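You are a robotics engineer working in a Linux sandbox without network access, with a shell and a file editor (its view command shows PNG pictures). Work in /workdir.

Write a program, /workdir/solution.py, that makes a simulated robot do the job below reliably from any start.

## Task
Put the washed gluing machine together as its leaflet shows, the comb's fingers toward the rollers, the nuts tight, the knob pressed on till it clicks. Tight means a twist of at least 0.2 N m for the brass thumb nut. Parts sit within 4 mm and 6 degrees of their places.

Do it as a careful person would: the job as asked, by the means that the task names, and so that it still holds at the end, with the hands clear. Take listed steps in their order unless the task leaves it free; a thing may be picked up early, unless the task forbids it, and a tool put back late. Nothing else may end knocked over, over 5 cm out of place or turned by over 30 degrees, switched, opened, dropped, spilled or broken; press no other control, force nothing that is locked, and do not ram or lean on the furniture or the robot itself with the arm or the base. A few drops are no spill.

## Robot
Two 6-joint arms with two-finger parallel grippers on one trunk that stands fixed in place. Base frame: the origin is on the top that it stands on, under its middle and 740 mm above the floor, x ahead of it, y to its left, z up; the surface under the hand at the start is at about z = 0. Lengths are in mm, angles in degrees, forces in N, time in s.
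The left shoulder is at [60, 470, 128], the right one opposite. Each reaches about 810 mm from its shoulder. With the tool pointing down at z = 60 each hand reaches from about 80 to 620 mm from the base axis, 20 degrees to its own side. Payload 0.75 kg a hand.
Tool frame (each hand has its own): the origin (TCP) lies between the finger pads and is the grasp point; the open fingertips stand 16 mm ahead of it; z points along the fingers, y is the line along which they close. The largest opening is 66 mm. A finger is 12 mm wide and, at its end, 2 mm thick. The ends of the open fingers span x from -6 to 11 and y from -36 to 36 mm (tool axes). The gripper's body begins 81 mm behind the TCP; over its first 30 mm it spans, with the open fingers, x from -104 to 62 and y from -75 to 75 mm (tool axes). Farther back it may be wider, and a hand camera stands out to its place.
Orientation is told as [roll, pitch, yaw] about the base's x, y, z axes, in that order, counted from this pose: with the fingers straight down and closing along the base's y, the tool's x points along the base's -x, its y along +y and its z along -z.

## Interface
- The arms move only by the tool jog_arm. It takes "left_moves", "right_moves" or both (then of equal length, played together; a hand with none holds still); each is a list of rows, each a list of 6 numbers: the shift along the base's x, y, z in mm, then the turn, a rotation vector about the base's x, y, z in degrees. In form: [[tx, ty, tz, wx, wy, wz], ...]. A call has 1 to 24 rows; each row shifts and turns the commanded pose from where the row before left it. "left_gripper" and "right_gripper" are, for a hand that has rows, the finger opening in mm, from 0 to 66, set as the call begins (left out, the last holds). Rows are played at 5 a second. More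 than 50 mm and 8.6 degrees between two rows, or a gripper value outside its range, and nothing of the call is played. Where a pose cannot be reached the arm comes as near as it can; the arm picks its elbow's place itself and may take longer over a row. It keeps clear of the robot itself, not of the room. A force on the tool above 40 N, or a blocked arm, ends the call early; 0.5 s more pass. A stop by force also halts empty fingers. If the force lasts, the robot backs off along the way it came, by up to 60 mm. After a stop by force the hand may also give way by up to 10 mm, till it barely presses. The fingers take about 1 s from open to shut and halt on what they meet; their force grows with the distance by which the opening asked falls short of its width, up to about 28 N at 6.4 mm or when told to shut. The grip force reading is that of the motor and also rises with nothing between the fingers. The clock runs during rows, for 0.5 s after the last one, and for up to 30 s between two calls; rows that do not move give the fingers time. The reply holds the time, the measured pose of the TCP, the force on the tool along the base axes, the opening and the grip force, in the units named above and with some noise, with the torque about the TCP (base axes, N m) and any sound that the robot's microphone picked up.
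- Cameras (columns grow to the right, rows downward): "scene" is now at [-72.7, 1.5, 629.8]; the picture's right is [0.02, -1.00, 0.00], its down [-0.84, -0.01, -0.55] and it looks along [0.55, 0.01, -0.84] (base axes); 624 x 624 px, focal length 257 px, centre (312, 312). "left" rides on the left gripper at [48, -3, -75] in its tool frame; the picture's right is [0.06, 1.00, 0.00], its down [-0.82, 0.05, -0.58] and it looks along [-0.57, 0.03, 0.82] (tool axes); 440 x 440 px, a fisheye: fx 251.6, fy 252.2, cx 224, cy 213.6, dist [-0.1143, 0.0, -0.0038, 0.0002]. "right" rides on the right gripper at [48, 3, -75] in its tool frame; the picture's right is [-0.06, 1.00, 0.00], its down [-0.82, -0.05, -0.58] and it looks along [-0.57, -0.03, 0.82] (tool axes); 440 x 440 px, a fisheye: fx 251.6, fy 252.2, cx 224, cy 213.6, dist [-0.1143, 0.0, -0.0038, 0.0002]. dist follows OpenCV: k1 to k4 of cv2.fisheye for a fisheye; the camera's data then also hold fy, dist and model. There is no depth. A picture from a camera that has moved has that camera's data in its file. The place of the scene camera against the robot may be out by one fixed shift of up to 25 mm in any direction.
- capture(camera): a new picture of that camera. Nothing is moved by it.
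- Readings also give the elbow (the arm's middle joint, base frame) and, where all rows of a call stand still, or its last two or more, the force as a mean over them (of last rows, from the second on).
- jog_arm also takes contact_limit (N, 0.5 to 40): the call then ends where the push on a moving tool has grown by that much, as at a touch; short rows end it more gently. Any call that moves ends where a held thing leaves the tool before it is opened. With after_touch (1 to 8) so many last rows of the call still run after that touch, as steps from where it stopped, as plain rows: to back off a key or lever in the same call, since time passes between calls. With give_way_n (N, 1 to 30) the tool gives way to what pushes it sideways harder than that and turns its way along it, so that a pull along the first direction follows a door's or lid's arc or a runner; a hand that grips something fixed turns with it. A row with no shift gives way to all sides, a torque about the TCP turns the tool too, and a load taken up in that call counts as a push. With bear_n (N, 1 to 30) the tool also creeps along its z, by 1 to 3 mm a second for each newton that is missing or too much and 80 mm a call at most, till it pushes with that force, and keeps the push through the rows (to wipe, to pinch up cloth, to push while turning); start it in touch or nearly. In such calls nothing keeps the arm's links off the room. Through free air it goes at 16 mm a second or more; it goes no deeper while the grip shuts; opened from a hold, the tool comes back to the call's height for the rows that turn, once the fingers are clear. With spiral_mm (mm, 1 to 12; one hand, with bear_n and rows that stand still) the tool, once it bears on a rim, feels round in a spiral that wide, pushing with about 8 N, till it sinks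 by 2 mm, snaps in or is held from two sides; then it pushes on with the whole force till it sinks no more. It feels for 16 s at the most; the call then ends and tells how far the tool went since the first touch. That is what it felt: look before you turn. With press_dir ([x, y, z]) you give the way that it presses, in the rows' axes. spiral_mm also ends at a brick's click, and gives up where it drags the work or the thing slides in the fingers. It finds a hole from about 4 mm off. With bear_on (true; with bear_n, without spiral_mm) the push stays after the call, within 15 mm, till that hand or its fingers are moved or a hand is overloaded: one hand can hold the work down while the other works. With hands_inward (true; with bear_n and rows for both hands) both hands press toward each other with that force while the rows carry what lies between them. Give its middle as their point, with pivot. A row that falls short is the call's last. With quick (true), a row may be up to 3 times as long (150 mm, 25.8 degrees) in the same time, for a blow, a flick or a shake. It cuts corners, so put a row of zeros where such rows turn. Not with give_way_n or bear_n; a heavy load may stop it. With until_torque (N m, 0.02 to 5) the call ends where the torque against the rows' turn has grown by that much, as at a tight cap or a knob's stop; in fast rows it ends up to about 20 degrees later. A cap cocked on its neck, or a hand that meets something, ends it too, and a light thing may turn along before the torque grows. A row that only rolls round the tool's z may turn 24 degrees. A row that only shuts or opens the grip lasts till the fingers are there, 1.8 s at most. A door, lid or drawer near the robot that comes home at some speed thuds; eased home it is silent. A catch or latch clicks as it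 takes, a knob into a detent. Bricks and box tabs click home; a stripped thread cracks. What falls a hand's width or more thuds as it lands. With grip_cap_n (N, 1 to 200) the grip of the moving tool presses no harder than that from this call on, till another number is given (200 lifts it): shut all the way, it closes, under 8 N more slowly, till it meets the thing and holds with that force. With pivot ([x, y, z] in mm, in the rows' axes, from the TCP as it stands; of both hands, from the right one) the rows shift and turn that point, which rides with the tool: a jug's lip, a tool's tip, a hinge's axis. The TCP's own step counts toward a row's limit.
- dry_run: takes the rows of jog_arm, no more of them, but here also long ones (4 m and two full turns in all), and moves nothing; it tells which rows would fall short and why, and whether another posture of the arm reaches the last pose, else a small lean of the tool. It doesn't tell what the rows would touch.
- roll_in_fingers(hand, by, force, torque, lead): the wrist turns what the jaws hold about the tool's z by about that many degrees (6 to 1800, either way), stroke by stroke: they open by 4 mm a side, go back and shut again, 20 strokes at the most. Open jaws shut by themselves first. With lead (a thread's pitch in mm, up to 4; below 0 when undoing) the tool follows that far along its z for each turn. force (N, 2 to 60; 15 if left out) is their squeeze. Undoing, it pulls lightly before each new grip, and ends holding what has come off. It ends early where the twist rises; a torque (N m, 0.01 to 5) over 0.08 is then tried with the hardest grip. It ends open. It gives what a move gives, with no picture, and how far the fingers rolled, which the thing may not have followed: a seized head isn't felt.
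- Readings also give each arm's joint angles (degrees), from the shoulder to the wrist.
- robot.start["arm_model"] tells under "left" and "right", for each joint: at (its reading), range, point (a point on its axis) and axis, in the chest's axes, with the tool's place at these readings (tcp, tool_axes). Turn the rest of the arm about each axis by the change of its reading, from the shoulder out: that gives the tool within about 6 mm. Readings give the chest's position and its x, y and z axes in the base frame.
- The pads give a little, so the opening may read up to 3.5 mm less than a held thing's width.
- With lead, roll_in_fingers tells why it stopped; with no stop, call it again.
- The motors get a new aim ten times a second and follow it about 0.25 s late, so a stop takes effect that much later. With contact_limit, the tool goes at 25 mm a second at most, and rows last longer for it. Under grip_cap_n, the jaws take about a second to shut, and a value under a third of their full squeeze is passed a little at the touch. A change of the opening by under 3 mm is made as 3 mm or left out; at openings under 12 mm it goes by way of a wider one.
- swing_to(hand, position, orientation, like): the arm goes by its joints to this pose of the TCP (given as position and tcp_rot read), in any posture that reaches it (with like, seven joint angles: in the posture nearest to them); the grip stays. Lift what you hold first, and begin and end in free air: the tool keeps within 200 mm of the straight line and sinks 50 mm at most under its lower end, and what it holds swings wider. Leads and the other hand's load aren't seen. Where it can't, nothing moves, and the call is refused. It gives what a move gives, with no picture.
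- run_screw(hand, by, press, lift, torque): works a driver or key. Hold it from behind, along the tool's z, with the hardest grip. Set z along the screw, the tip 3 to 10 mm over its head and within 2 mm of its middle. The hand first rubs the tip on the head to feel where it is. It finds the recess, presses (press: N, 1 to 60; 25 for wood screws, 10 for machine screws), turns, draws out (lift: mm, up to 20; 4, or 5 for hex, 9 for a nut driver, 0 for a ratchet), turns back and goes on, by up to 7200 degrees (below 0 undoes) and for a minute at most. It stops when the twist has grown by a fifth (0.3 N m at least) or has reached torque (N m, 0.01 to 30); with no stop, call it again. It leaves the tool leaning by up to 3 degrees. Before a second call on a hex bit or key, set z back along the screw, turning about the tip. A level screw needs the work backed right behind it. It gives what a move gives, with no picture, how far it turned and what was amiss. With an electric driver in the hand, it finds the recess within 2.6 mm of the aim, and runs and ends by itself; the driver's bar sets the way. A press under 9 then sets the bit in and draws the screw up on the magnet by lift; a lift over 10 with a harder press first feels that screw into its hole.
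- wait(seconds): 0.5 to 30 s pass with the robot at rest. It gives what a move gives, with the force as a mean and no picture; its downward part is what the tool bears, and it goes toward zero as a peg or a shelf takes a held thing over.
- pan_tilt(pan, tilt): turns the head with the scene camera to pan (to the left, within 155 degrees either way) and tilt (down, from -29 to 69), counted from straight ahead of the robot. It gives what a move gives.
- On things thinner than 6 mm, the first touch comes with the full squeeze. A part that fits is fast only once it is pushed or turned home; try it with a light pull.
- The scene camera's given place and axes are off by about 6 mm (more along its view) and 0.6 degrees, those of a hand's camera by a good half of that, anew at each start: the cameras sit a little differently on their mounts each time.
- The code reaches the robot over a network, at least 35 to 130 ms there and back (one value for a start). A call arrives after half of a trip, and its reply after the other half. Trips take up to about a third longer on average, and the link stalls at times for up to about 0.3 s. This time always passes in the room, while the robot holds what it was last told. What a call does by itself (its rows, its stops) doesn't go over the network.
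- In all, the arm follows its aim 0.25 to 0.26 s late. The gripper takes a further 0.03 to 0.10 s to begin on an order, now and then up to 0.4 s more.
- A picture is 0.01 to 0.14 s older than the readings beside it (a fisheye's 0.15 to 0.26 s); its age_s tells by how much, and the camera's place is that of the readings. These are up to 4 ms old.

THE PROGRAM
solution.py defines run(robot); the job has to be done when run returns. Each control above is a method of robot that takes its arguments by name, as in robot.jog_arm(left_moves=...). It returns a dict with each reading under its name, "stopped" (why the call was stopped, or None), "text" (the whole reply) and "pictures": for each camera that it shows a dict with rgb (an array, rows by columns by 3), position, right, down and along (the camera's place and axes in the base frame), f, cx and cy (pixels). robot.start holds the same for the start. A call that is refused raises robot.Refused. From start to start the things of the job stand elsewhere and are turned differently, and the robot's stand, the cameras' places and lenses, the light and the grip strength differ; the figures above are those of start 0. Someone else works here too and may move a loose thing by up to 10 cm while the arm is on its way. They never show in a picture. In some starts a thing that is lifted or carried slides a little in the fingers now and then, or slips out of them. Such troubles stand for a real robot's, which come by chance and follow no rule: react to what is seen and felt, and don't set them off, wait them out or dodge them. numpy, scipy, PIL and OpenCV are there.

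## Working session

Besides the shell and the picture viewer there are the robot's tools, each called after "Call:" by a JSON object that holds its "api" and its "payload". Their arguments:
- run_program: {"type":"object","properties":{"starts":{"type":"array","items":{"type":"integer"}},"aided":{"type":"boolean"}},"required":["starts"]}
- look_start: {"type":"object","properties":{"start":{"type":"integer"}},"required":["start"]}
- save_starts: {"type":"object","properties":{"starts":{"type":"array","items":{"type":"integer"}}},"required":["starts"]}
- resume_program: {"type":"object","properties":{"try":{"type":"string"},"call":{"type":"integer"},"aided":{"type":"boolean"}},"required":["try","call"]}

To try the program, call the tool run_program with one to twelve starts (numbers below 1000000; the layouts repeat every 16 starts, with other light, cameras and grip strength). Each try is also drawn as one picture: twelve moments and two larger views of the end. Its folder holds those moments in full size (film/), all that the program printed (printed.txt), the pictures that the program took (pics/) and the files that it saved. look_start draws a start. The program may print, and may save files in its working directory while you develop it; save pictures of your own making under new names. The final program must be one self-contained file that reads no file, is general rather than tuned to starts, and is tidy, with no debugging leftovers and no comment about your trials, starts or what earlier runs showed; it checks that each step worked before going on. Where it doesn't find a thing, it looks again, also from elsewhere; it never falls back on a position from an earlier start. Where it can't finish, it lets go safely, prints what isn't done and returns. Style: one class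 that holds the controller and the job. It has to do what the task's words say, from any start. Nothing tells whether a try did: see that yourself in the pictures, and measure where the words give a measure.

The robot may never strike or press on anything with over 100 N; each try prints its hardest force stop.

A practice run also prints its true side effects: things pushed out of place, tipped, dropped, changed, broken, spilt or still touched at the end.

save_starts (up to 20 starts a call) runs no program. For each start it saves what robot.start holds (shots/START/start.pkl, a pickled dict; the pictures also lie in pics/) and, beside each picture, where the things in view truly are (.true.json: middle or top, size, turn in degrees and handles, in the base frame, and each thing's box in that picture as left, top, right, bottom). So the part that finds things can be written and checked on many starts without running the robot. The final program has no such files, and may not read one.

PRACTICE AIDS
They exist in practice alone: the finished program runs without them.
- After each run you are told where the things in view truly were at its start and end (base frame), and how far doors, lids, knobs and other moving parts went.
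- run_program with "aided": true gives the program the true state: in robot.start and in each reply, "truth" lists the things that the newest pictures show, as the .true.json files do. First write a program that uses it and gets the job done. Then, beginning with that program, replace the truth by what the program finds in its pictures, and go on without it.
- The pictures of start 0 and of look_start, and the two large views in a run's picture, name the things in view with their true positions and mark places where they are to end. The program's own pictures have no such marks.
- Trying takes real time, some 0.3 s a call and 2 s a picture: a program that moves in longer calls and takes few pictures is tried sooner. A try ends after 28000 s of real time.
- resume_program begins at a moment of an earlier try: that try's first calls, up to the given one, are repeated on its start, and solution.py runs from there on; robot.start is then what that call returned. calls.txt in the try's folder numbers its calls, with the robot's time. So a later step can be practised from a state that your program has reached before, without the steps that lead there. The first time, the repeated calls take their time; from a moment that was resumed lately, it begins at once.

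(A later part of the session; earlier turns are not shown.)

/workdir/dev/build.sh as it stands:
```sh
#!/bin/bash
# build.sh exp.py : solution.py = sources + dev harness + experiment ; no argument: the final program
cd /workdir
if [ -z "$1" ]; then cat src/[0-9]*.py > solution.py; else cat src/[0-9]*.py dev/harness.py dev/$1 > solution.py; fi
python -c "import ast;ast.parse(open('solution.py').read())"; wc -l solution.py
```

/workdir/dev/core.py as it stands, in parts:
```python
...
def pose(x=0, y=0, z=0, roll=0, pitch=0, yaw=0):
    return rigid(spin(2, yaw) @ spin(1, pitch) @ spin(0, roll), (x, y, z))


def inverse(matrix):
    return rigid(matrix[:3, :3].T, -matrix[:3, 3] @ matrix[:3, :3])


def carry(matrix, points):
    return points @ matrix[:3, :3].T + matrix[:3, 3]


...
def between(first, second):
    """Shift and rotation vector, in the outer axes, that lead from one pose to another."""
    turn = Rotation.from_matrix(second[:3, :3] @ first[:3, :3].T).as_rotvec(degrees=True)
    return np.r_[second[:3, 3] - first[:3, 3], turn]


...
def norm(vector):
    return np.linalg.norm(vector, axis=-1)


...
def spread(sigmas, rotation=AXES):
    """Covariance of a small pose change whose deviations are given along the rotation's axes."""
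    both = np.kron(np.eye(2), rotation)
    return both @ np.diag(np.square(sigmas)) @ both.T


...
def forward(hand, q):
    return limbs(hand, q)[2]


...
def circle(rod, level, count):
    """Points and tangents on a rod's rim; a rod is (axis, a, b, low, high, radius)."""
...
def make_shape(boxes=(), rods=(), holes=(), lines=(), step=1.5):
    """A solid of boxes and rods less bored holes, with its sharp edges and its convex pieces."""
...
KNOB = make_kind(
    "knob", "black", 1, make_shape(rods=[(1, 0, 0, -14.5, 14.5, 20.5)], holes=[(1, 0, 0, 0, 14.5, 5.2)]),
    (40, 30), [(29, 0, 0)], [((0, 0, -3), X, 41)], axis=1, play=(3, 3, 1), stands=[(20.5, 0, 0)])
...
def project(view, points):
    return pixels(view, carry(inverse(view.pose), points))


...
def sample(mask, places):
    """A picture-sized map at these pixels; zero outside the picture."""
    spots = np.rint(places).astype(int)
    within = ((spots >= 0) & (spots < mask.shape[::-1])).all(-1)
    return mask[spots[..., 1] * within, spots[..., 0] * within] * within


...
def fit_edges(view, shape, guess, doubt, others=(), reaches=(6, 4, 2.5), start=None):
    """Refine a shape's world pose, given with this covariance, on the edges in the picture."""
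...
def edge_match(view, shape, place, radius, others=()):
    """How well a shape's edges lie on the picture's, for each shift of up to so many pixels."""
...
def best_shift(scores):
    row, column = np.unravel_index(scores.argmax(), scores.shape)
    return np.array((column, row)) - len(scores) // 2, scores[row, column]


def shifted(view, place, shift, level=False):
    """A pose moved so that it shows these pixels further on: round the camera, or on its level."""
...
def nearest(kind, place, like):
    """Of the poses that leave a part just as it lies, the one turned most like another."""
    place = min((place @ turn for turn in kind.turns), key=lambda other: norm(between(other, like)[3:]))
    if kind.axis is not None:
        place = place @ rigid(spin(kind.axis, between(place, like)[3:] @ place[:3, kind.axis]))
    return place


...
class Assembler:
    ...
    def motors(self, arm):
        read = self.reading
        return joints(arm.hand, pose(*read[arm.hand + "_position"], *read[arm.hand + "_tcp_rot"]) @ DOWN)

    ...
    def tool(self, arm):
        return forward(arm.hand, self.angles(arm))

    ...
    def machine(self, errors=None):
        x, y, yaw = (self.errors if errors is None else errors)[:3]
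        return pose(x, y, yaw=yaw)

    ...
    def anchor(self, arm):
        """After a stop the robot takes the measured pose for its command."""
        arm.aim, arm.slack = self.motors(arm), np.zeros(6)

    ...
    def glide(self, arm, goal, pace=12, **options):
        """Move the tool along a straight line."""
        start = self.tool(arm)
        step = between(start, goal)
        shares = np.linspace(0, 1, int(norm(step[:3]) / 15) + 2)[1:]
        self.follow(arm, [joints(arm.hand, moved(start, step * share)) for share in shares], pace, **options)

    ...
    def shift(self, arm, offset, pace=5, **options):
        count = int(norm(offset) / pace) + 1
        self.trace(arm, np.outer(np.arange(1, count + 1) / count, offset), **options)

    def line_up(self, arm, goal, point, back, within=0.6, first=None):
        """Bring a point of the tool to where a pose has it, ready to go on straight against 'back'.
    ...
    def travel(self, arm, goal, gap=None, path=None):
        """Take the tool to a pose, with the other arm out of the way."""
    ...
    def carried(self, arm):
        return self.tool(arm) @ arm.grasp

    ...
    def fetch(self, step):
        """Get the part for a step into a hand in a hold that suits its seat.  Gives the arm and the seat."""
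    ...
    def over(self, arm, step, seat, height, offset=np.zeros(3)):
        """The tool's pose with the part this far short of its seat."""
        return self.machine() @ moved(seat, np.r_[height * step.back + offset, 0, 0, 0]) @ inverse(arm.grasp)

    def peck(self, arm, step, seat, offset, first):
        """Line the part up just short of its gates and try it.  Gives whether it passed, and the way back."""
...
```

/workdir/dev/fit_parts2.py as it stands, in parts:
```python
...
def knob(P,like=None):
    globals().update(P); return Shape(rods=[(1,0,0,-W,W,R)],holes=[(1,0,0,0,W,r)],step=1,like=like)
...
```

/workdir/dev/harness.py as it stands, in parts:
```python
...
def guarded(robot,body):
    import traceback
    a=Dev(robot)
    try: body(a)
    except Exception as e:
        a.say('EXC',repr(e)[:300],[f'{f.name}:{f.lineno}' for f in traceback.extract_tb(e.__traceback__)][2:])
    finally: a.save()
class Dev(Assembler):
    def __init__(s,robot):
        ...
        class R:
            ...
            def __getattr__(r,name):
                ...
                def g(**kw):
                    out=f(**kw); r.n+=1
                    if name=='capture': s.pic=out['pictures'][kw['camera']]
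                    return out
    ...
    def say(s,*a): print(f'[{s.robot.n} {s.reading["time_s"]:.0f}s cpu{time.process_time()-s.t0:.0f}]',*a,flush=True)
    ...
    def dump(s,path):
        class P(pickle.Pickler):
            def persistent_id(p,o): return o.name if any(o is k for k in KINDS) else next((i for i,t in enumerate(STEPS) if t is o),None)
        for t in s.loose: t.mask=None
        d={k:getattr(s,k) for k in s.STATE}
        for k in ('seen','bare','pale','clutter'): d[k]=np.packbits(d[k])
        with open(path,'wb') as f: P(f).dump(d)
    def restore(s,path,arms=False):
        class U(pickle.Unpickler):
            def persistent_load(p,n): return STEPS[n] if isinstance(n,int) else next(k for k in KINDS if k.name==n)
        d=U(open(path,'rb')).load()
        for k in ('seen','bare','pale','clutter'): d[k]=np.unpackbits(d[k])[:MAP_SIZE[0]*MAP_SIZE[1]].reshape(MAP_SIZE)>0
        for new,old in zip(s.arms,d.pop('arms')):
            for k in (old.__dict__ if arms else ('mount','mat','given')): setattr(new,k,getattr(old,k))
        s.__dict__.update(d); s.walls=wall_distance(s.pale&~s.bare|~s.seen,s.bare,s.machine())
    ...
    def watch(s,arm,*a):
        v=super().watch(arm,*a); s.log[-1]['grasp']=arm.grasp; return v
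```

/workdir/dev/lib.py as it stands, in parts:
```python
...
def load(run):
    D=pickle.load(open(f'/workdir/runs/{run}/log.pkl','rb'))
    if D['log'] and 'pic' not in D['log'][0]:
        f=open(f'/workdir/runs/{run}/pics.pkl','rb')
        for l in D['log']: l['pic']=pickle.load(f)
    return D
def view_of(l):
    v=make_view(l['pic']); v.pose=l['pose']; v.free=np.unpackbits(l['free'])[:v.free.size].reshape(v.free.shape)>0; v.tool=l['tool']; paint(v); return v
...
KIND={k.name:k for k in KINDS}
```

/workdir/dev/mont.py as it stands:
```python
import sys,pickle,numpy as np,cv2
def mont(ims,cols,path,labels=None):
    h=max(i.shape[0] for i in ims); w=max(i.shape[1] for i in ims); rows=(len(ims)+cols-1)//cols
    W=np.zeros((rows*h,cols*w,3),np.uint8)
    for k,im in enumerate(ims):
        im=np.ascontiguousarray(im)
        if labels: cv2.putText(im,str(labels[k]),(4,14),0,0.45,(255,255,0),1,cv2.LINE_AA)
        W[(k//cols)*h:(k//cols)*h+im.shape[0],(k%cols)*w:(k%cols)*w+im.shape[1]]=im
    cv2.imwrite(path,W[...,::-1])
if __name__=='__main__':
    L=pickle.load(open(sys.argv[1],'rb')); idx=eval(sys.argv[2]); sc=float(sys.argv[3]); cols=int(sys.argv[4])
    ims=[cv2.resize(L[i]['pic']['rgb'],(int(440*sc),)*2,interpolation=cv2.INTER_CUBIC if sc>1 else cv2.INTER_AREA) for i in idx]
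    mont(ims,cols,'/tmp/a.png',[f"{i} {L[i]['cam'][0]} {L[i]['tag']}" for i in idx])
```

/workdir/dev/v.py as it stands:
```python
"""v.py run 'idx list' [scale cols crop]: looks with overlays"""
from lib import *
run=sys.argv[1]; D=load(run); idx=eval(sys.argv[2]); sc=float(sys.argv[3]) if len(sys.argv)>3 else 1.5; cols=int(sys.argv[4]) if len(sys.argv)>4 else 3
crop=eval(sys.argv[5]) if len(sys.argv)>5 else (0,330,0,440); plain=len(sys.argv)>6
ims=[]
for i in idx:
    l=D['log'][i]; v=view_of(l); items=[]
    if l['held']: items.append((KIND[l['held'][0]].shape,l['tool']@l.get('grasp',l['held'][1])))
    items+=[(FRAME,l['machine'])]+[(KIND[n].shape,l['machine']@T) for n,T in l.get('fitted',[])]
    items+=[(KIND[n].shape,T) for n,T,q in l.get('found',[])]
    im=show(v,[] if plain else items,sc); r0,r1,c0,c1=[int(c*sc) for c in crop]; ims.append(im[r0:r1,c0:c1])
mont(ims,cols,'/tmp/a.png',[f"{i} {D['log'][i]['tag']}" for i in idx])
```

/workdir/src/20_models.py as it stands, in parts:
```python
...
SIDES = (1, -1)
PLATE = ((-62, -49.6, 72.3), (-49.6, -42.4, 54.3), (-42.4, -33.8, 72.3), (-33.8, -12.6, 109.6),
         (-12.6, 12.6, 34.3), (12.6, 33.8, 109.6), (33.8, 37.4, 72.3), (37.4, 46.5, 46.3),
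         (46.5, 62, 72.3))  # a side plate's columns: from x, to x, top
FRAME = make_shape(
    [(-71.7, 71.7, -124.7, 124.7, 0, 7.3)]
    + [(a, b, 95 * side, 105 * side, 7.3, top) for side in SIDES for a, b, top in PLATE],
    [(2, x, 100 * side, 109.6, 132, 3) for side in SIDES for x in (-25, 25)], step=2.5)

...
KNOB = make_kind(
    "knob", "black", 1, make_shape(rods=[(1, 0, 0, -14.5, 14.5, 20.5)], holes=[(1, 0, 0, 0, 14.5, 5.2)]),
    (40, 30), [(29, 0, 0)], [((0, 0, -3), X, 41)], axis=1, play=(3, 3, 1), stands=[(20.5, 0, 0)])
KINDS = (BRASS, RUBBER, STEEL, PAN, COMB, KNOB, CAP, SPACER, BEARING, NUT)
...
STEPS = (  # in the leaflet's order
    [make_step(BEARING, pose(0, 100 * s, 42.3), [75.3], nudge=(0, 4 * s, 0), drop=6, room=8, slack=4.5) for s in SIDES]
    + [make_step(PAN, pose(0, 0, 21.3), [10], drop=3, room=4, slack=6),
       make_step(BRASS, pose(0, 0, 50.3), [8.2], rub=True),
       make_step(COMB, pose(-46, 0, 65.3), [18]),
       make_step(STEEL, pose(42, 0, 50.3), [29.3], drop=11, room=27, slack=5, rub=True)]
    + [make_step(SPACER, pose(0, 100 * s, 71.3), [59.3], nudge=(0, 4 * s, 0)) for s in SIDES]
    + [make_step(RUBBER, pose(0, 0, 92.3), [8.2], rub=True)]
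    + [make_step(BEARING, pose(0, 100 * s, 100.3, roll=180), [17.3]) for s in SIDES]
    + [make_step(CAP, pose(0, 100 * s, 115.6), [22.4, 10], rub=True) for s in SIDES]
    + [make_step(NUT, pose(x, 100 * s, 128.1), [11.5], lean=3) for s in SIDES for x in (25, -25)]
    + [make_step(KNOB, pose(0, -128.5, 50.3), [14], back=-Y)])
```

```bash
cd /workdir && cat > dev/e_truth.py <<'EOF'
def run(robot):
    r=robot.capture(camera='scene'); seen=set()
    for t in r.get('truth',[]):
        if t['name'] in seen: continue
        seen.add(t['name']); print({k:v for k,v in t.items() if k not in ('box','boxes')})
EOF
dev/build.sh e_truth.py
```

```text
1636 solution.py
```

Call:
{"api": "resume_program", "payload": {"try": "022_start19", "call": 448, "aided": true}}

```text
start 19: the program ran to its end; ended at 817 s after 1 calls; force stops 0; side effects: none; picture: runs/030_start19/film.png
truly, at the start (base frame, mm): 
truly, at the end (base frame, mm): glue pan middle [301.0, -49.0, 22.0], turned 90.0 degrees; white spacer block middle [300.0, -150.0, 73.0], turned 90.0 degrees; black cap bar middle [300.0, -151.0, 117.0], turned 90.0 degrees; bronze half bearing middle [300.0, 50.0, 44.0], turned 90.0 degrees; white spacer block middle [300.0, 50.0, 73.0], turned -90.0 degrees; bronze half bearing middle [300.0, 50.0, 102.0], turned 90.0 degrees; black cap bar middle [300.0, 50.0, 117.0], turned 90.0 degrees; brass glue roller middle [300.0, -58.0, 52.0], turned -180.0 degrees; rubber feed roller middle [300.0, -50.0, 94.0], turned 0.0 degrees; steel metering roller middle [342.0, -49.0, 52.0], turned 0.0 degrees; pick-off comb middle [263.0, -50.0, 67.0], turned -90.0 degrees; brass thumb nut middle [307.0, -201.0, 7.0], turned 142.0 degrees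; brass thumb nut middle [107.0, -110.0, 7.0], turned -75.0 degrees; brass thumb nut middle [397.0, -216.0, 7.0], turned 151.0 degrees; brass thumb nut middle [259.0, -424.0, 7.0], turned -65.0 degrees; black winding knob middle [454.0, -317.0, 31.0], turned 21.0 degrees
{'name': 'glue pan', 'centre': [301.0, -49.0, 22.0], 'size': [160.0, 68.0, 28.0], 'yaw': 90.0, 'tilt': 0, 'foot_top_z': [8.0, 36.0]}
{'name': 'white spacer block', 'centre': [300.0, -150.0, 73.0], 'size': [19.0, 32.0, 42.0], 'yaw': 90.0, 'tilt': 0, 'foot_top_z': [52.0, 94.0]}
{'name': 'black cap bar', 'centre': [300.0, -151.0, 117.0], 'size': [18.0, 70.0, 12.0], 'yaw': 90.0, 'tilt': 0, 'foot_top_z': [111.0, 123.0]}
{'name': 'bronze half bearing', 'centre': [300.0, 50.0, 44.0], 'size': [19.0, 32.0, 16.0], 'yaw': 90.0, 'tilt': 0, 'foot_top_z': [36.0, 52.0]}
{'name': 'brass glue roller', 'centre': [300.0, -58.0, 52.0], 'size': [52.0, 52.0, 240.0], 'yaw': -180.0, 'tilt': 90, 'foot_top_z': [21.0, 82.0]}
{'name': 'rubber feed roller', 'centre': [300.0, -50.0, 94.0], 'size': [32.0, 32.0, 224.0], 'yaw': 0.0, 'tilt': 90, 'foot_top_z': [75.0, 113.0]}
{'name': 'steel metering roller', 'centre': [342.0, -49.0, 52.0], 'size': [30.0, 30.0, 224.0], 'yaw': 0.0, 'tilt': 90, 'foot_top_z': [34.0, 69.0]}
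{'name': 'pick-off comb', 'centre': [263.0, -50.0, 67.0], 'size': [222.0, 31.0, 22.0], 'yaw': -90.0, 'tilt': 0, 'foot_top_z': [56.0, 78.0]}
{'name': 'brass thumb nut', 'centre': [307.0, -201.0, 7.0], 'size': [26.0, 26.0, 13.0], 'yaw': 142.0, 'tilt': 0, 'foot_top_z': [0.0, 13.0]}
{'name': 'black winding knob', 'centre': [454.0, -317.0, 31.0], 'size': [42.0, 42.0, 28.0], 'yaw': 21.0, 'tilt': 90, 'foot_top_z': [8.0, 54.0]}
```

```bash
cd /workdir && python - <<'EOF'
p='src/20_models.py'; s=open(p).read()
s=s.replace('''PLATE = ((-62, -49.6, 72.3), (-49.6, -42.4, 54.3), (-42.4, -33.8, 72.3), (-33.8, -12.6, 109.6),
         (-12.6, 12.6, 34.3), (12.6, 33.8, 109.6), (33.8, 37.4, 72.3), (37.4, 46.5, 46.3),
         (46.5, 62, 72.3))''','''PLATE = ((-62, -49.6, 74), (-49.6, -42.4, 56), (-42.4, -34, 74), (-34, -12.6, 111),
         (-12.6, 12.6, 36), (12.6, 34, 111), (34, 37.4, 74), (37.4, 46.6, 48),
         (46.6, 62, 74))''')
s=s.replace("[(-71.7, 71.7, -124.7, 124.7, 0, 7.3)]","[(-72, 72, -125, 125, 0, 8)]").replace("105 * side, 7.3, top","105 * side, 8, top").replace("109.6, 132, 3)","111, 133.5, 3)")
for a,b in (("42.3), [75.3]","44), [75]"),("21.3), [10]","22), [10]"),("pose(0, 0, 50.3)","pose(0, 0, 52)"),("65.3)","67)"),("pose(42, 0, 50.3)","pose(42, 0, 52)"),("71.3), [59.3]","73), [59]"),("92.3)","94)"),("100.3, roll=180), [17.3]","102, roll=180), [17]"),("115.6), [22.4, 10]","117), [22.5, 10]"),("128.1), [11.5]","129.5), [11.5]"),("pose(0, -128.5, 50.3)","pose(0, -128, 52)")):
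    assert a in s,a; s=s.replace(a,b)
s=s.replace("make_shape(rods=[(1, 0, 0, -14.5, 14.5, 20.5)], holes=[(1, 0, 0, 0, 14.5, 5.2)])","make_shape(rods=[(1, 0, 0, -14, 14, 20.4)], holes=[(1, 0, 0, 0, 14, 5.4)])")
s=s.replace("(40, 30), [(29, 0, 0)]","(40, 28), [(31, 0, 0)]")
open(p,'w').write(s)
EOF
cat > dev/t_frame.py <<'EOF'
from lib import *
old=make_shape([(-71.7, 71.7, -124.7, 124.7, 0, 7.3)]+[(a,b,95*s,105*s,7.3,t) for s in SIDES for a,b,t in ((-62, -49.6, 72.3), (-49.6, -42.4, 54.3), (-42.4, -33.8, 72.3), (-33.8, -12.6, 109.6),(-12.6, 12.6, 34.3), (12.6, 33.8, 109.6), (33.8, 37.4, 72.3), (37.4, 46.5, 46.3),(46.5, 62, 72.3))],[(2,x,100*s,109.6,132,3) for s in SIDES for x in (-25,25)],step=2.5)
for run in ('022_start19','022_start28'):
    D=load(run); R=[]
    for l in D['log'][:60]:
        if l['fit'][1]<200: continue
        v=view_of(l); others=[(KIND[n].shape,l['machine']@T) for n,T in l['fitted']]+([(KIND[l['held'][0]].shape,l['tool']@l['held'][1])] if l['held'] else [])
        F=[fit_edges(v,sh,l['machine'],spread((3,3,3,1,1,1)),others,(4,2.5,2.5)) for sh in (old,FRAME)]
        R.append([F[0].score,F[1].score,*between(F[0].pose,F[1].pose)[:3]])
    print(len(R),np.mean(R,0),np.std(R,0))
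EOF
python dev/t_frame.py
grep -n "'height'\|rests" src/20_models.py | head -3; python - <<'EOF'
import json,glob
for f in sorted(glob.glob('/workdir/shots/[0-2]/pics/*scene.true.json')):
    d=json.load(open(f)); T=d if isinstance(d,list) else d.get('things',d)
    print([(t['name'][:12],t['centre'][2]) for t in T if 'nut' not in t['name']])
EOF
cat > dev/e_knob.py <<'EOF'
def words(r): return ' | '.join(l for l in r['text'].split('\n') if not l.startswith(('left_','right_','chest','head','time_s','truth')))[:300]
def body(a):
    a.restore('/workdir/runs/022_start19/ck13.pkl',arms=True); a.fitted=list(STEPS[:13])
    for arm in a.arms: arm.width=18
    step=STEPS[17]; a.tag='knob'
    def tr(): return next((np.array(t['centre'])-(300,-178,52) for t in a.last.get('truth',[]) if 'knob' in t['name']),None)
    arm,seat=a.fetch(step)
    a.travel(arm,a.over(arm,step,seat,step.hover)); a.watch(arm)
    a.glide(arm,a.over(arm,step,seat,step.gate+9)); a.watch(arm)
    a.say(arm.hand,'grasp',arm.grasp[:3,3],'q',a.motors(arm),'z',a.tool(arm)[:3,2],'x',a.tool(arm)[:3,0],between(a.machine()@seat,a.carried(arm)),tr())
    a.dump('knob.pkl')
    ok,way=a.peck(arm,step,seat,np.zeros(3),None)
    for k in range(7):
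        r=a.reading
        a.say(between(a.machine()@seat,a.carried(arm)),tr(),r[arm.hand+'_contact_force'],r[arm.hand+'_moment'],'dq',arm.aim-a.motors(arm),words(r))
        a.shift(arm,7*Y,3); a.watch(arm)
    a.say(tr())
def run(robot): guarded(robot,body)
EOF
sed -i "s/if name=='capture': s.pic=/if name=='capture': s.last=out; s.pic=/" dev/harness.py; dev/build.sh e_knob.py
```

```text
40 [ 0.70  0.69  0.05 -0.34 -1.26] [0.04 0.05 0.57 0.66 0.37]
37 [ 0.73  0.72  0.05 -0.02 -1.36] [0.05 0.05 0.36 0.30 0.23]
15:def make_kind(name, colour, count, shape, plan, rests, grips, flips=(), axis=None, play=(1.5, 1, 1), trim=None, stands=None):
35:                  rests=[pose(0, 0, *rest) for rest in rests], stands=[pose(0, 0, *rest) for rest in stands or rests], play=play, turns=turns, cloud=cloud, holds=None)
[('glue pan', 14.0), ('bronze half ', 8.0), ('white spacer', 21.0), ('bronze half ', 8.0), ('black cap ba', 6.0), ('bronze half ', 8.0), ('white spacer', 21.0), ('bronze half ', 8.0), ('black cap ba', 6.0), ('brass glue r', 38.0), ('rubber feed ', 28.0), ('steel meteri', 27.0), ('pick-off com', 22.0)]
[('glue pan', 14.0), ('bronze half ', 8.0), ('white spacer', 21.0), ('bronze half ', 8.0), ('black cap ba', 6.0), ('bronze half ', 8.0), ('white spacer', 21.0), ('bronze half ', 8.0), ('black cap ba', 6.0), ('brass glue r', 38.0), ('rubber feed ', 28.0), ('steel meteri', 27.0), ('pick-off com', 11.0)]
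[('glue pan', 14.0), ('bronze half ', 8.0), ('white spacer', 21.0), ('bronze half ', 8.0), ('black cap ba', 6.0), ('bronze half ', 8.0), ('white spacer', 21.0), ('bronze half ', 8.0), ('black cap ba', 6.0), ('brass glue r', 38.0), ('rubber feed ', 28.0), ('steel meteri', 27.0), ('pick-off com', 24.0)]
1649 solution.py
```

Call:
{"api": "resume_program", "payload": {"try": "022_start19", "call": 448, "aided": true}}

```text
start 19: the program ran to its end; ended at 859 s after 38 calls; force stops 0; side effects: gl knob is still touched; gl top0 is still touched; gl mid0 is still touched; picture: runs/031_start19/film.png
truly, at the start (base frame, mm): 
truly, at the end (base frame, mm): glue pan middle [301.0, -49.0, 22.0], turned 90.0 degrees; bronze half bearing middle [300.0, -150.0, 46.0], turned 90.0 degrees; white spacer block middle [300.0, -150.0, 77.0], turned 90.0 degrees; bronze half bearing middle [300.0, -150.0, 107.0], turned -90.0 degrees; black cap bar middle [301.0, -150.0, 121.0], turned 90.0 degrees; bronze half bearing middle [300.0, 50.0, 44.0], turned 90.0 degrees; white spacer block middle [300.0, 51.0, 73.0], turned -90.0 degrees; bronze half bearing middle [300.0, 50.0, 102.0], turned 90.0 degrees; black cap bar middle [300.0, 50.0, 117.0], turned 90.0 degrees; brass glue roller middle [300.0, -56.0, 54.0], turned -173.0 degrees; rubber feed roller middle [300.0, -50.0, 96.0], turned -6.0 degrees; steel metering roller middle [342.0, -49.0, 52.0], turned 0.0 degrees; pick-off comb middle [263.0, -50.0, 67.0], turned -90.0 degrees; brass thumb nut middle [307.0, -201.0, 7.0], turned 142.0 degrees; brass thumb nut middle [107.0, -110.0, 7.0], turned -75.0 degrees; brass thumb nut middle [259.0, -424.0, 7.0], turned -65.0 degrees
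[20 844s cpu2] right grasp [ 5.59 -0.29 16.93] q [ 46.11  15.85 106.27   2.17  52.74 128.09] z [ 0.00  0.14 -0.99] x [0.00 0.99 0.14] [ -0.36 -23.98  -0.60  -0.38  -0.03   0.03] None
[24 850s cpu2] [  2.53 -13.59  -2.57  -1.25   0.04  -0.02] None [-3.7, -8.1, 1.3] [0.06, 0.0, 0.07] dq [ 0.24  0.22 -0.87  2.05 -1.10 -1.29] right joints allow a turn about the tool's z of: [40.0, -300.0]
[26 851s cpu2] [  4.35 -13.22  -5.03  -0.38   0.37  -0.25] None [-3.2, -13.4, 2.3] [0.03, 0.01, 0.16] dq [ 0.96  0.15 -1.21  2.48 -1.46 -1.17] right joints allow a turn about the tool's z of: [40.0, -300.0]
[28 852s cpu2] [  6.30 -12.13  -6.92  -3.41   0.83  -0.87] [  6.00 -12.00  -6.00] [-6.2, -17.5, 0.0] [0.02, -0.07, 0.2] dq [ 1.51 -0.08 -1.51  2.82 -1.93 -1.17] right joints allow a turn about the tool's z of: [40.0, -300.0]
[30 854s cpu2] [  7.96 -10.12 -11.04  -4.14   1.21  -0.91] None [-6.0, -21.2, -1.4] [0.03, -0.12, 0.23] dq [ 2.06 -0.49 -1.79  3.03 -2.04 -0.80] right joints allow a turn about the tool's z of: [40.0, -300.0]
[32 855s cpu2] [  8.47  -8.67 -12.76  -4.96   1.32  -0.97] None [-7.5, -24.7, -2.6] [0.14, -0.43, 0.39] dq [ 2.37 -0.38 -2.26  3.57 -2.33 -0.86] right joints allow a turn about the tool's z of: [40.0, -300.0]
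[34 856s cpu2] [  8.57  -5.72 -14.73  -5.39   1.54  -1.03] None [-8.3, -27.6, -4.3] [0.23, -0.51, 0.39] dq [ 2.66 -0.30 -2.77  3.66 -2.35 -0.69] right joints allow a turn about the tool's z of: [40.0, -310.0]
[36 858s cpu3] [  8.92   2.62 -15.48  -5.41   1.51  -0.99] None [-6.5, -25.4, -3.9] [0.03, -0.15, 0.29] dq [ 2.44 -0.44 -2.57  3.57 -2.45 -0.84] right joints allow a turn about the tool's z of: [40.0, -310.0]
[38 859s cpu3] None
```

```bash
cd /workdir && cat runs/031_start19/notes.txt | cut -c1-200 | sed -E 's/([0-9]\.[0-9])[0-9]/\1/g; s/ +/ /g' | head -14; python dev/v.py 031_start19 "[1,2,4,5]" 2.5 2 "(40,280,80,370)"
```

```text
[3 818s L-1] PLAN knob right 2.4 True [ 457.0 -309.6 25.9] tool z [-0.0 0.1 -0.9] x [-0.3 0.9 0.1]
[5 824s L0] scan [(np.float64(1.4), array([-4.5, -2.5, 3.8, -0.3, -0.1, 0.5]))]
[5 824s L0] refit 0.6 [ 0.4 -1.1 0.0 -3.9 -1.5 -0.0]
[8 830s L0] line_up 2 [-0.0 -0.8 -0.5] [-0.0 -0.1 0.0]
[9 830s L1] refit 0.6 [-0.3 0.5 -1.2 3.4 1.3 -0.2]
[11 834s L1] line_up 2 [ 0.1 0.6 -1.8] [ 0.2 -0.0 -0.1]
[12 834s L2] refit 0.6 [ 0.1 0.1 -0.5 0.2 0.1 0.2]
[13 836s L2] miss [-2.3 1.6 -0.7 -0.3 -0.6 0.3]
[14 837s L2] gap 40.9
[16 840s L3] hold 0.6 142 [-0.1 -0.2 -1.7 0.0 0.2 -0.3] frame 0.0 0
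[18 843s L4] hold 0.5 142 [-0.0 -0.0 -0.1 0.0 0.0 -0.3] frame 0.7 295
[20 844s L5] hold 0.6 141 [ 0.0 -0.0 -0.1 0.0 -0.0 -0.1] frame 0.7 214
[22 848s L5] line_up 2 [-0.2 0.0 0.2] [ 0.2 0.1 -0.0]
[24 850s L6] hold 0.5 119 [-0.0 0.0 0.0 0.0 -0.0 -0.2] frame 0.7 66
```

View /tmp/a.png

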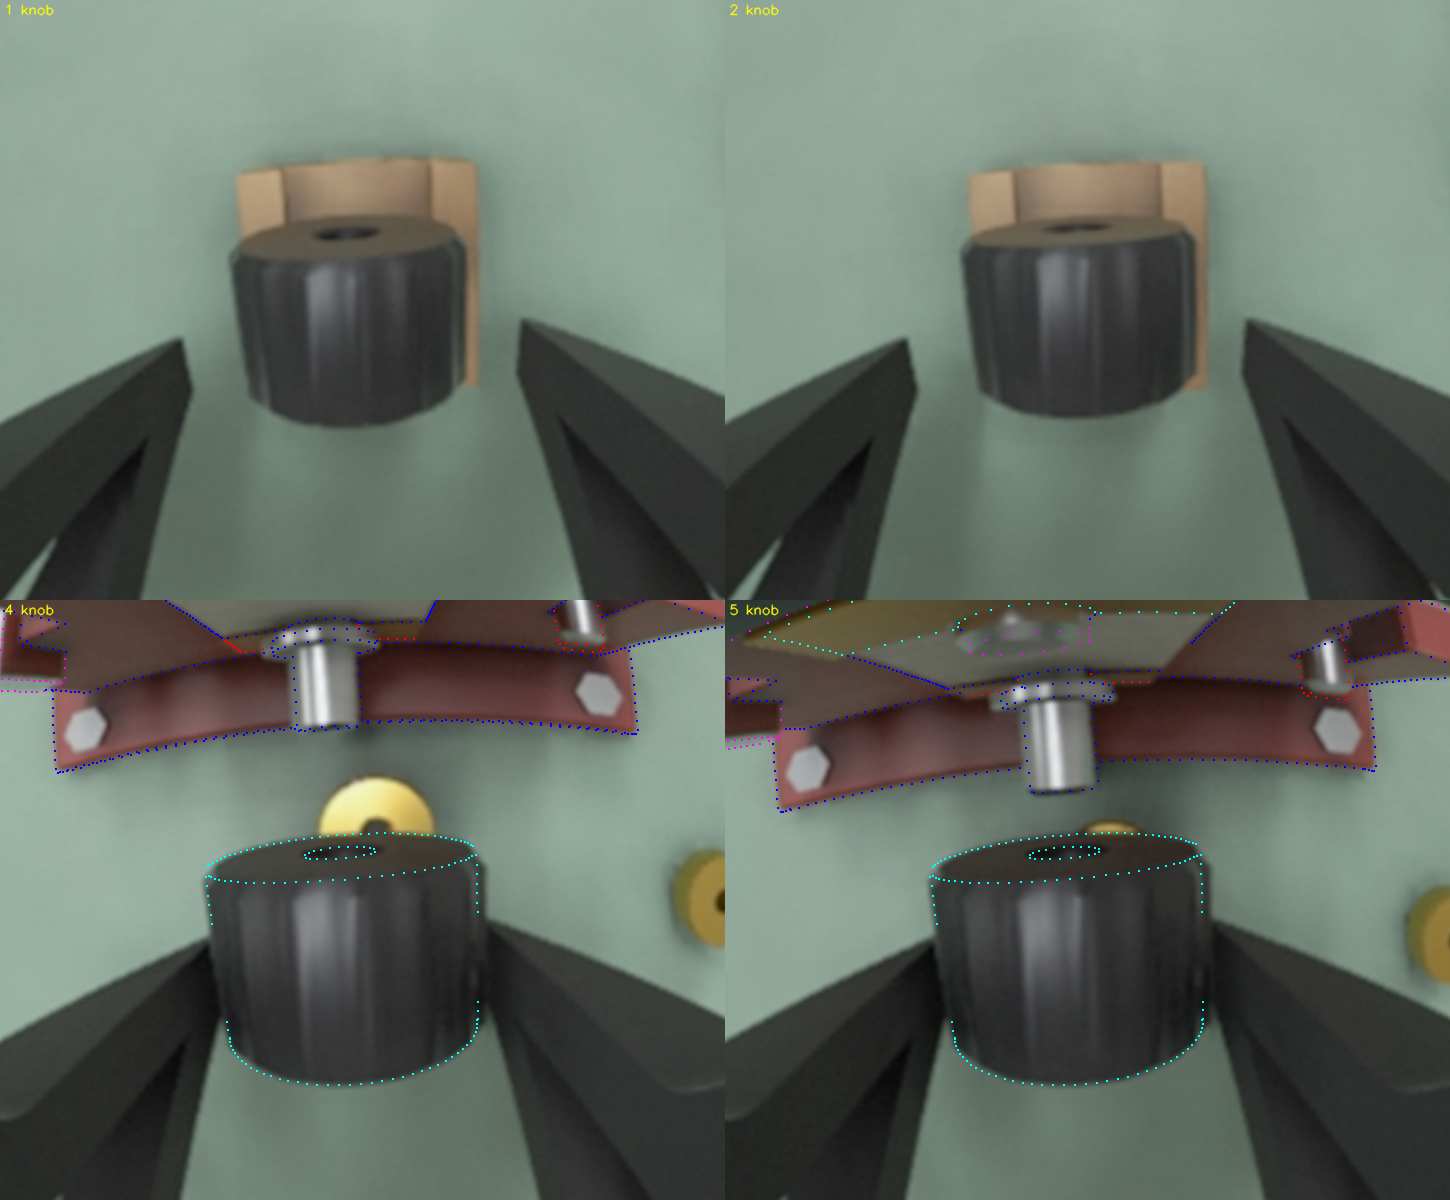

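```bash
cd /workdir && cat > dev/fit_knob.py <<'EOF'
from lib import *
D=load('031_start19'); L=[D['log'][i] for i in (3,4,5)]; V=[view_of(l) for l in L]; T=[l['tool']@l['grasp'] for l in L]
D2=load('029_start19'); V+=[view_of(l) for l in D2['log'][:6]]; T0=pose(453,-312,30,yaw=21)
for v in V[3:]: T.append(shifted(v,T0,best_shift(edge_match(v,KNOB.shape,T0,25))[0]))
def ev(p):
    r,rr,h,b=p
    sh=make_shape(rods=[(1,0,0,-14,14,r),(1,0,0,-h,h,rr)],holes=[(1,0,0,0,14,b)])
    F=[fit_edges(v,sh,t,spread((3,3,3,2,2,2)),(),(6,4,2.5,2.5)) for v,t in zip(V,T)]
    return np.mean([(f.score-.35)*f.length for f in F[:3]])+np.mean([(f.score-.35)*f.length for f in F[3:]]),F
p=np.array((20,21,12.5,5.6)); best,F=ev(p)
for st in (0.6,0.3):
  for it in range(2):
    for k in range(4):
        for s in (1,-1):
            q=p.copy(); q[k]+=s*st*(2 if k==2 else 1)
            if q[2]>13.9 or q[1]<q[0]+.1: continue
            e,G=ev(q)
            if e>best: best,p,F=e,q,G
print(p,best,[round(f.score,2) for f in F]); print([between(t,f.pose)[:3] for t,f in zip(T[:3],F)],[f.pose[:3,3] for f in F[3:]])
EOF
python dev/fit_knob.py
cat > dev/e_knob2.py <<'EOF'
def words(r): return ' | '.join(l for l in r['text'].split('\n') if not l.startswith(('left_','right_','chest','head','time_s','truth','right joints')))[:400]
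def body(a):
    a.restore('/workdir/runs/031_start19/knob.pkl',arms=True)
    step=STEPS[17]; a.tag='knob'; arm=a.arms[0]; seat=nearest(KNOB,step.seat,inverse(a.machine())@a.carried(arm))
    def tr():
        t=a.robot.capture(camera='scene').get('truth',[])+a.last.get('truth',[])
        return next((np.array(t['centre'])-(300,-178,52) for t in t if 'knob' in t['name']),None)
    def rep():
        r=a.reading; a.watch(arm)
        a.say(between(a.machine()@seat,a.carried(arm)),tr(),r[arm.hand+'_contact_force'],r[arm.hand+'_moment'],r['stopped'],words(r))
    a.watch(arm)
    foot=carry(arm.grasp,14*Y)
    a.line_up(arm,a.over(arm,step,seat,step.gate+2),foot,step.back); rep()
    a.reading=a.robot.jog_arm(right_moves=[[0]*6]*3,bear_n=12,spiral_mm=4,press_dir=[0,1,0]); rep()
def run(robot): guarded(robot,body)
EOF
dev/build.sh e_knob2.py
```

```text
[20.00 20.40 13.70  6.50] 108.2766168884057 [np.float64(0.65), np.float64(0.57), np.float64(0.58), np.float64(0.74), np.float64(0.62), np.float64(0.65), np.float64(0.54), np.float64(0.54), np.float64(0.76)]
[array([0.07, 0.21, 0.71]), array([0.15, 0.13, 0.61]), array([0.17, 0.14, 0.62])] [array([ 453.23, -311.92,   30.50]), array([ 453.79, -312.55,   29.07]), array([ 452.78, -312.35,   30.53]), array([ 452.11, -310.21,   28.31]), array([ 452.93, -314.16,   28.18]), array([ 452.89, -311.33,   30.43])]
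1646 solution.py
```

Call:
{"api": "resume_program", "payload": {"try": "031_start19", "call": 468, "aided": true}}

```text
start 19: the program ran to its end; ended at 857 s after 10 calls; force stops 0; side effects: gl knob is still touched; picture: runs/032_start19/film.png
truly, at the start (base frame, mm): 
truly, at the end (base frame, mm): glue pan middle [301.0, -49.0, 22.0], turned 90.0 degrees; white spacer block middle [300.0, -150.0, 73.0], turned 90.0 degrees; black cap bar middle [300.0, -151.0, 117.0], turned 90.0 degrees; bronze half bearing middle [300.0, 51.0, 44.0], turned 90.0 degrees; white spacer block middle [300.0, 51.0, 73.0], turned -90.0 degrees; bronze half bearing middle [300.0, 50.0, 102.0], turned 90.0 degrees; black cap bar middle [300.0, 50.0, 117.0], turned 90.0 degrees; brass glue roller middle [299.0, -56.0, 52.0], turned 180.0 degrees; rubber feed roller middle [299.0, -50.0, 94.0], turned 0.0 degrees; steel metering roller middle [342.0, -49.0, 52.0], turned 0.0 degrees; pick-off comb middle [263.0, -50.0, 67.0], turned -90.0 degrees; brass thumb nut middle [107.0, -110.0, 7.0], turned -75.0 degrees; brass thumb nut middle [259.0, -424.0, 7.0], turned -65.0 degrees; black winding knob middle [299.0, -179.0, 52.0], turned -15.0 degrees; knob cradle middle [452.0, -318.0, 8.0], turned -69.0 degrees; letter r type middle [320.0, 580.0, 12.0], turned -90.0 degrees
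[7 848s cpu0] [  1.15 -16.35   0.09  -0.51  -0.15   0.26] None [-1.0, -3.0, -0.5] [0.06, 0.0, 0.05] None 
[10 857s cpu1] [-1.56  0.62 -0.64 -2.85  0.68 -0.92] [-1.00 -1.00  0.00] [0.4, -0.8, 1.2] [0.06, -0.02, 0.0] stopped in row 3 (right hand): it sank and bears again, or is held from two sides; the commanded pose is now the measured one the right tool went since the first touch: [-4.5, 14.3, 2.1] | stopped in row 3 (right hand): it sank and bears again, or is held from two sides; the commanded pose is now the measured one
```

```bash
cd /workdir && sed -i 's/make_shape(rods=\[(1, 0, 0, -14, 14, 20.4)\], holes=\[(1, 0, 0, 0, 14, 5.4)\])/make_shape(rods=[(1, 0, 0, -14, 14, 20.5)], holes=[(1, 0, 0, 0, 14, 6.2)])/' src/20_models.py && cat > dev/e_knob3.py <<'EOF'
def words(r): return ' | '.join(l for l in r['text'].split('\n') if not l.startswith(('left_','right_','chest','head','time_s','truth','right joints')))[:300]
def body(a):
    a.restore('/workdir/runs/031_start19/knob.pkl',arms=True)
    step=STEPS[17]; a.tag='knob'; arm=a.arms[0]; a.anchor(arm); seat=nearest(KNOB,step.seat,inverse(a.machine())@a.carried(arm))
    def tr():
        t=a.robot.capture(camera='scene').get('truth',[])+a.last.get('truth',[])
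        return [next((np.array(x['centre'])-c for x in t if n in x['name']),None) for n,c in (('winding',(300,-178,52)),('brass glue',(300,-58,52)))]
    def rep():
        r=a.reading; a.watch(arm)
        a.say(between(a.machine()@seat,a.carried(arm)),*tr(),r[arm.hand+'_contact_force'],r[arm.hand+'_moment'],words(r),[k for k in r if 'sound' in k or 'hear' in k])
    for f in (12,18,24,30):
        a.reading=a.robot.jog_arm(right_moves=[[0]*6]*12,bear_n=f,press_dir=[0,1,0]); rep()
def run(robot): guarded(robot,body)
EOF
dev/build.sh e_knob3.py
```

```text
1644 solution.py
```

Call:
{"api": "resume_program", "payload": {"try": "032_start19", "call": 478, "aided": true}}

```text
start 19: the program ran to its end; ended at 870 s after 15 calls; force stops 1, the hardest at 40 N; side effects: gl knob is still touched; gl bar0 is still touched; picture: runs/033_start19/film.png
truly, at the start (base frame, mm): 
truly, at the end (base frame, mm): glue pan middle [301.0, -49.0, 22.0], turned 90.0 degrees; white spacer block middle [300.0, -150.0, 73.0], turned 90.0 degrees; bronze half bearing middle [300.0, -150.0, 102.0], turned -90.0 degrees; black cap bar middle [301.0, -150.0, 117.0], turned 89.0 degrees; bronze half bearing middle [300.0, 50.0, 44.0], turned 90.0 degrees; white spacer block middle [300.0, 50.0, 73.0], turned -90.0 degrees; bronze half bearing middle [300.0, 50.0, 102.0], turned 90.0 degrees; black cap bar middle [300.0, 50.0, 117.0], turned 90.0 degrees; brass glue roller middle [300.0, -56.0, 52.0], turned -180.0 degrees; rubber feed roller middle [300.0, -50.0, 94.0], turned 0.0 degrees; steel metering roller middle [342.0, -49.0, 52.0], turned 0.0 degrees; pick-off comb middle [263.0, -50.0, 67.0], turned -90.0 degrees; brass thumb nut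 middle [307.0, -201.0, 7.0], turned 142.0 degrees; brass thumb nut middle [107.0, -110.0, 7.0], turned -75.0 degrees; brass thumb nut middle [259.0, -424.0, 7.0], turned -65.0 degrees; black winding knob middle [301.0, -178.0, 51.0], turned 0.0 degrees
[6 861s cpu0] [ 0.19  1.46 -1.75 -4.07  0.53 -1.17] [ 0.00  0.00 -1.00] [0.00 2.00 0.00] [-5.3, -13.9, 7.7] [0.05, 0.04, 0.24]  []
[9 865s cpu0] [ 0.48  1.62 -1.80 -4.67  0.71 -1.01] [ 1.00  0.00 -1.00] [0.00 2.00 0.00] [-10.2, -23.7, 10.9] [0.98, -0.17, 0.72]  []
[12 868s cpu1] [ 0.69  1.35 -1.78 -5.05  0.86 -0.56] [ 1.00  0.00 -1.00] [0.00 2.00 0.00] [-13.4, -31.7, 12.5] [1.93, -0.32, 1.09]  []
[15 869s cpu1] [ 0.47  1.17 -1.85 -5.35  0.94 -0.43] [ 1.00  0.00 -1.00] [0.00 2.00 0.00] [-0.4, -0.4, 0.3] [-0.02, -0.02, 0.02] stops so far: 1, the hardest at 40 N | stopped in row 4 (right hand): the force on the tool passed its limit at 40 N (the readings are from after the stop); the commanded pose is now the measured one []
```

```bash
cd /workdir && cat > dev/fit_stiff.py <<'EOF'
from lib import *
import re
D=pickle.load(open('/workdir/runs/031_start19/log.pkl','rb'))
rows=[l for l in open('/workdir/runs/031_start19/printed.txt') if ' dq ' in l]
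T=[];Q=[]
for l,lg in zip(rows,D['log'][6:]):
    br=re.findall(r'\[([^\]]*)\]',l.split(' dq ')[0]); F=np.array(eval(br[-2])); M=np.array(eval(br[-1])); dq=np.array(re.findall(r'\[([^\]]*)\]',l.split(' dq ')[1])[0].split(),float)
    q=lg['motors']; J=np.array([between(forward('right',q),forward('right',q+.01*e))/.01 for e in np.eye(6)])
    tau=-(J[:,:3]@F/1000*180/np.pi+J[:,3:]@M); T.append(tau);Q.append(dq); print(tau,dq)
T=np.array(T);Q=np.array(Q)
for j in range(6): print(j,np.polyfit(T[:,j],Q[:,j],1))
EOF
python dev/fit_stiff.py
```

```text
[ 0.91 -0.04 -2.62  0.46 -1.61  0.07] [ 0.24  0.22 -0.87  2.05 -1.10 -1.29]
[ 2.28  0.05 -3.66  1.16 -2.34  0.16] [ 0.96  0.15 -1.21  2.48 -1.46 -1.17]
[ 2.45 -1.15 -6.07  1.33 -3.34  0.20] [ 1.51 -0.08 -1.51  2.82 -1.93 -1.17]
[ 3.42 -1.89 -7.37  1.79 -3.85  0.23] [ 2.06 -0.49 -1.79  3.03 -2.04 -0.80]
[ 3.73 -2.37 -8.71  2.19 -4.30  0.39] [ 2.37 -0.38 -2.26  3.57 -2.33 -0.86]
[  4.22  -3.15 -10.02   2.38  -4.75   0.39] [ 2.66 -0.30 -2.77  3.66 -2.35 -0.69]
[ 4.20 -3.21 -9.31  2.14 -4.61  0.29] [ 2.44 -0.44 -2.57  3.57 -2.45 -0.84]
0 [ 0.72 -0.44]
1 [0.19 0.13]
2 [ 0.24 -0.18]
3 [0.89 1.57]
4 [ 0.42 -0.46]
5 [ 1.67 -1.39]
```

```bash
cd /workdir && cat > dev/t_bore.py <<'EOF'
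from lib import *
for run,idx in (('029_start19',range(6)),('031_start19',(0,1,2))):
    D=load(run)
    for i in idx:
        v=view_of(D['log'][i]); T0=pose(453,-312,30,yaw=21)
        f=fit_edges(v,KNOB.shape,shifted(v,T0,best_shift(edge_match(v,KNOB.shape,T0,25))[0]),spread((3,3,3,2,2,2)))
        eye=carry(inverse(f.pose),v.pose[:3,3]); end=np.sign(eye[1])
        ring=lambda rs: sample(v.rgb.sum(2),project(v,carry(f.pose,np.vstack([circle((1,0,0,0,0,r),14*end,16)[0] for r in rs]))))
        a,b=ring((1,2.5,4)),ring((9,12,15))
        print(run,i,'end',end,'sin %.2f'%((abs(eye[1])-14)/norm(eye)),np.percentile(a,(10,25,50,90)),np.percentile(b,(10,25,50,90)))
EOF
python dev/t_bore.py
```

```text
029_start19 0 end 1.0 sin 0.00 [175.00 180.00 201.00 228.00] [169.70 190.00 198.00 237.20]
029_start19 1 end 1.0 sin 0.11 [64.00 80.50 87.00 97.00] [124.00 138.00 139.50 145.30]
029_start19 2 end -1.0 sin 0.11 [139.70 141.75 144.00 148.00] [137.70 140.00 142.00 147.00]
029_start19 3 end -1.0 sin 0.49 [55.00 56.00 58.00 61.00] [53.70 55.75 57.00 61.00]
029_start19 4 end 1.0 sin 0.52 [ 5.70  7.75  9.00 47.00] [70.00 70.75 72.00 73.60]
029_start19 5 end 1.0 sin -0.08 [130.00 143.00 158.00 188.40] [109.70 121.50 135.00 193.60]
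031_start19 0 end 1.0 sin 0.00 [203.00 214.25 227.00 229.00] [170.00 197.50 214.00 228.00]
031_start19 1 end 1.0 sin 0.18 [ 67.80  80.75  91.50 119.00] [168.00 170.75 175.00 179.00]
031_start19 2 end 1.0 sin 0.12 [ 89.70  98.00 107.00 121.30] [180.70 193.75 196.50 204.00]
```

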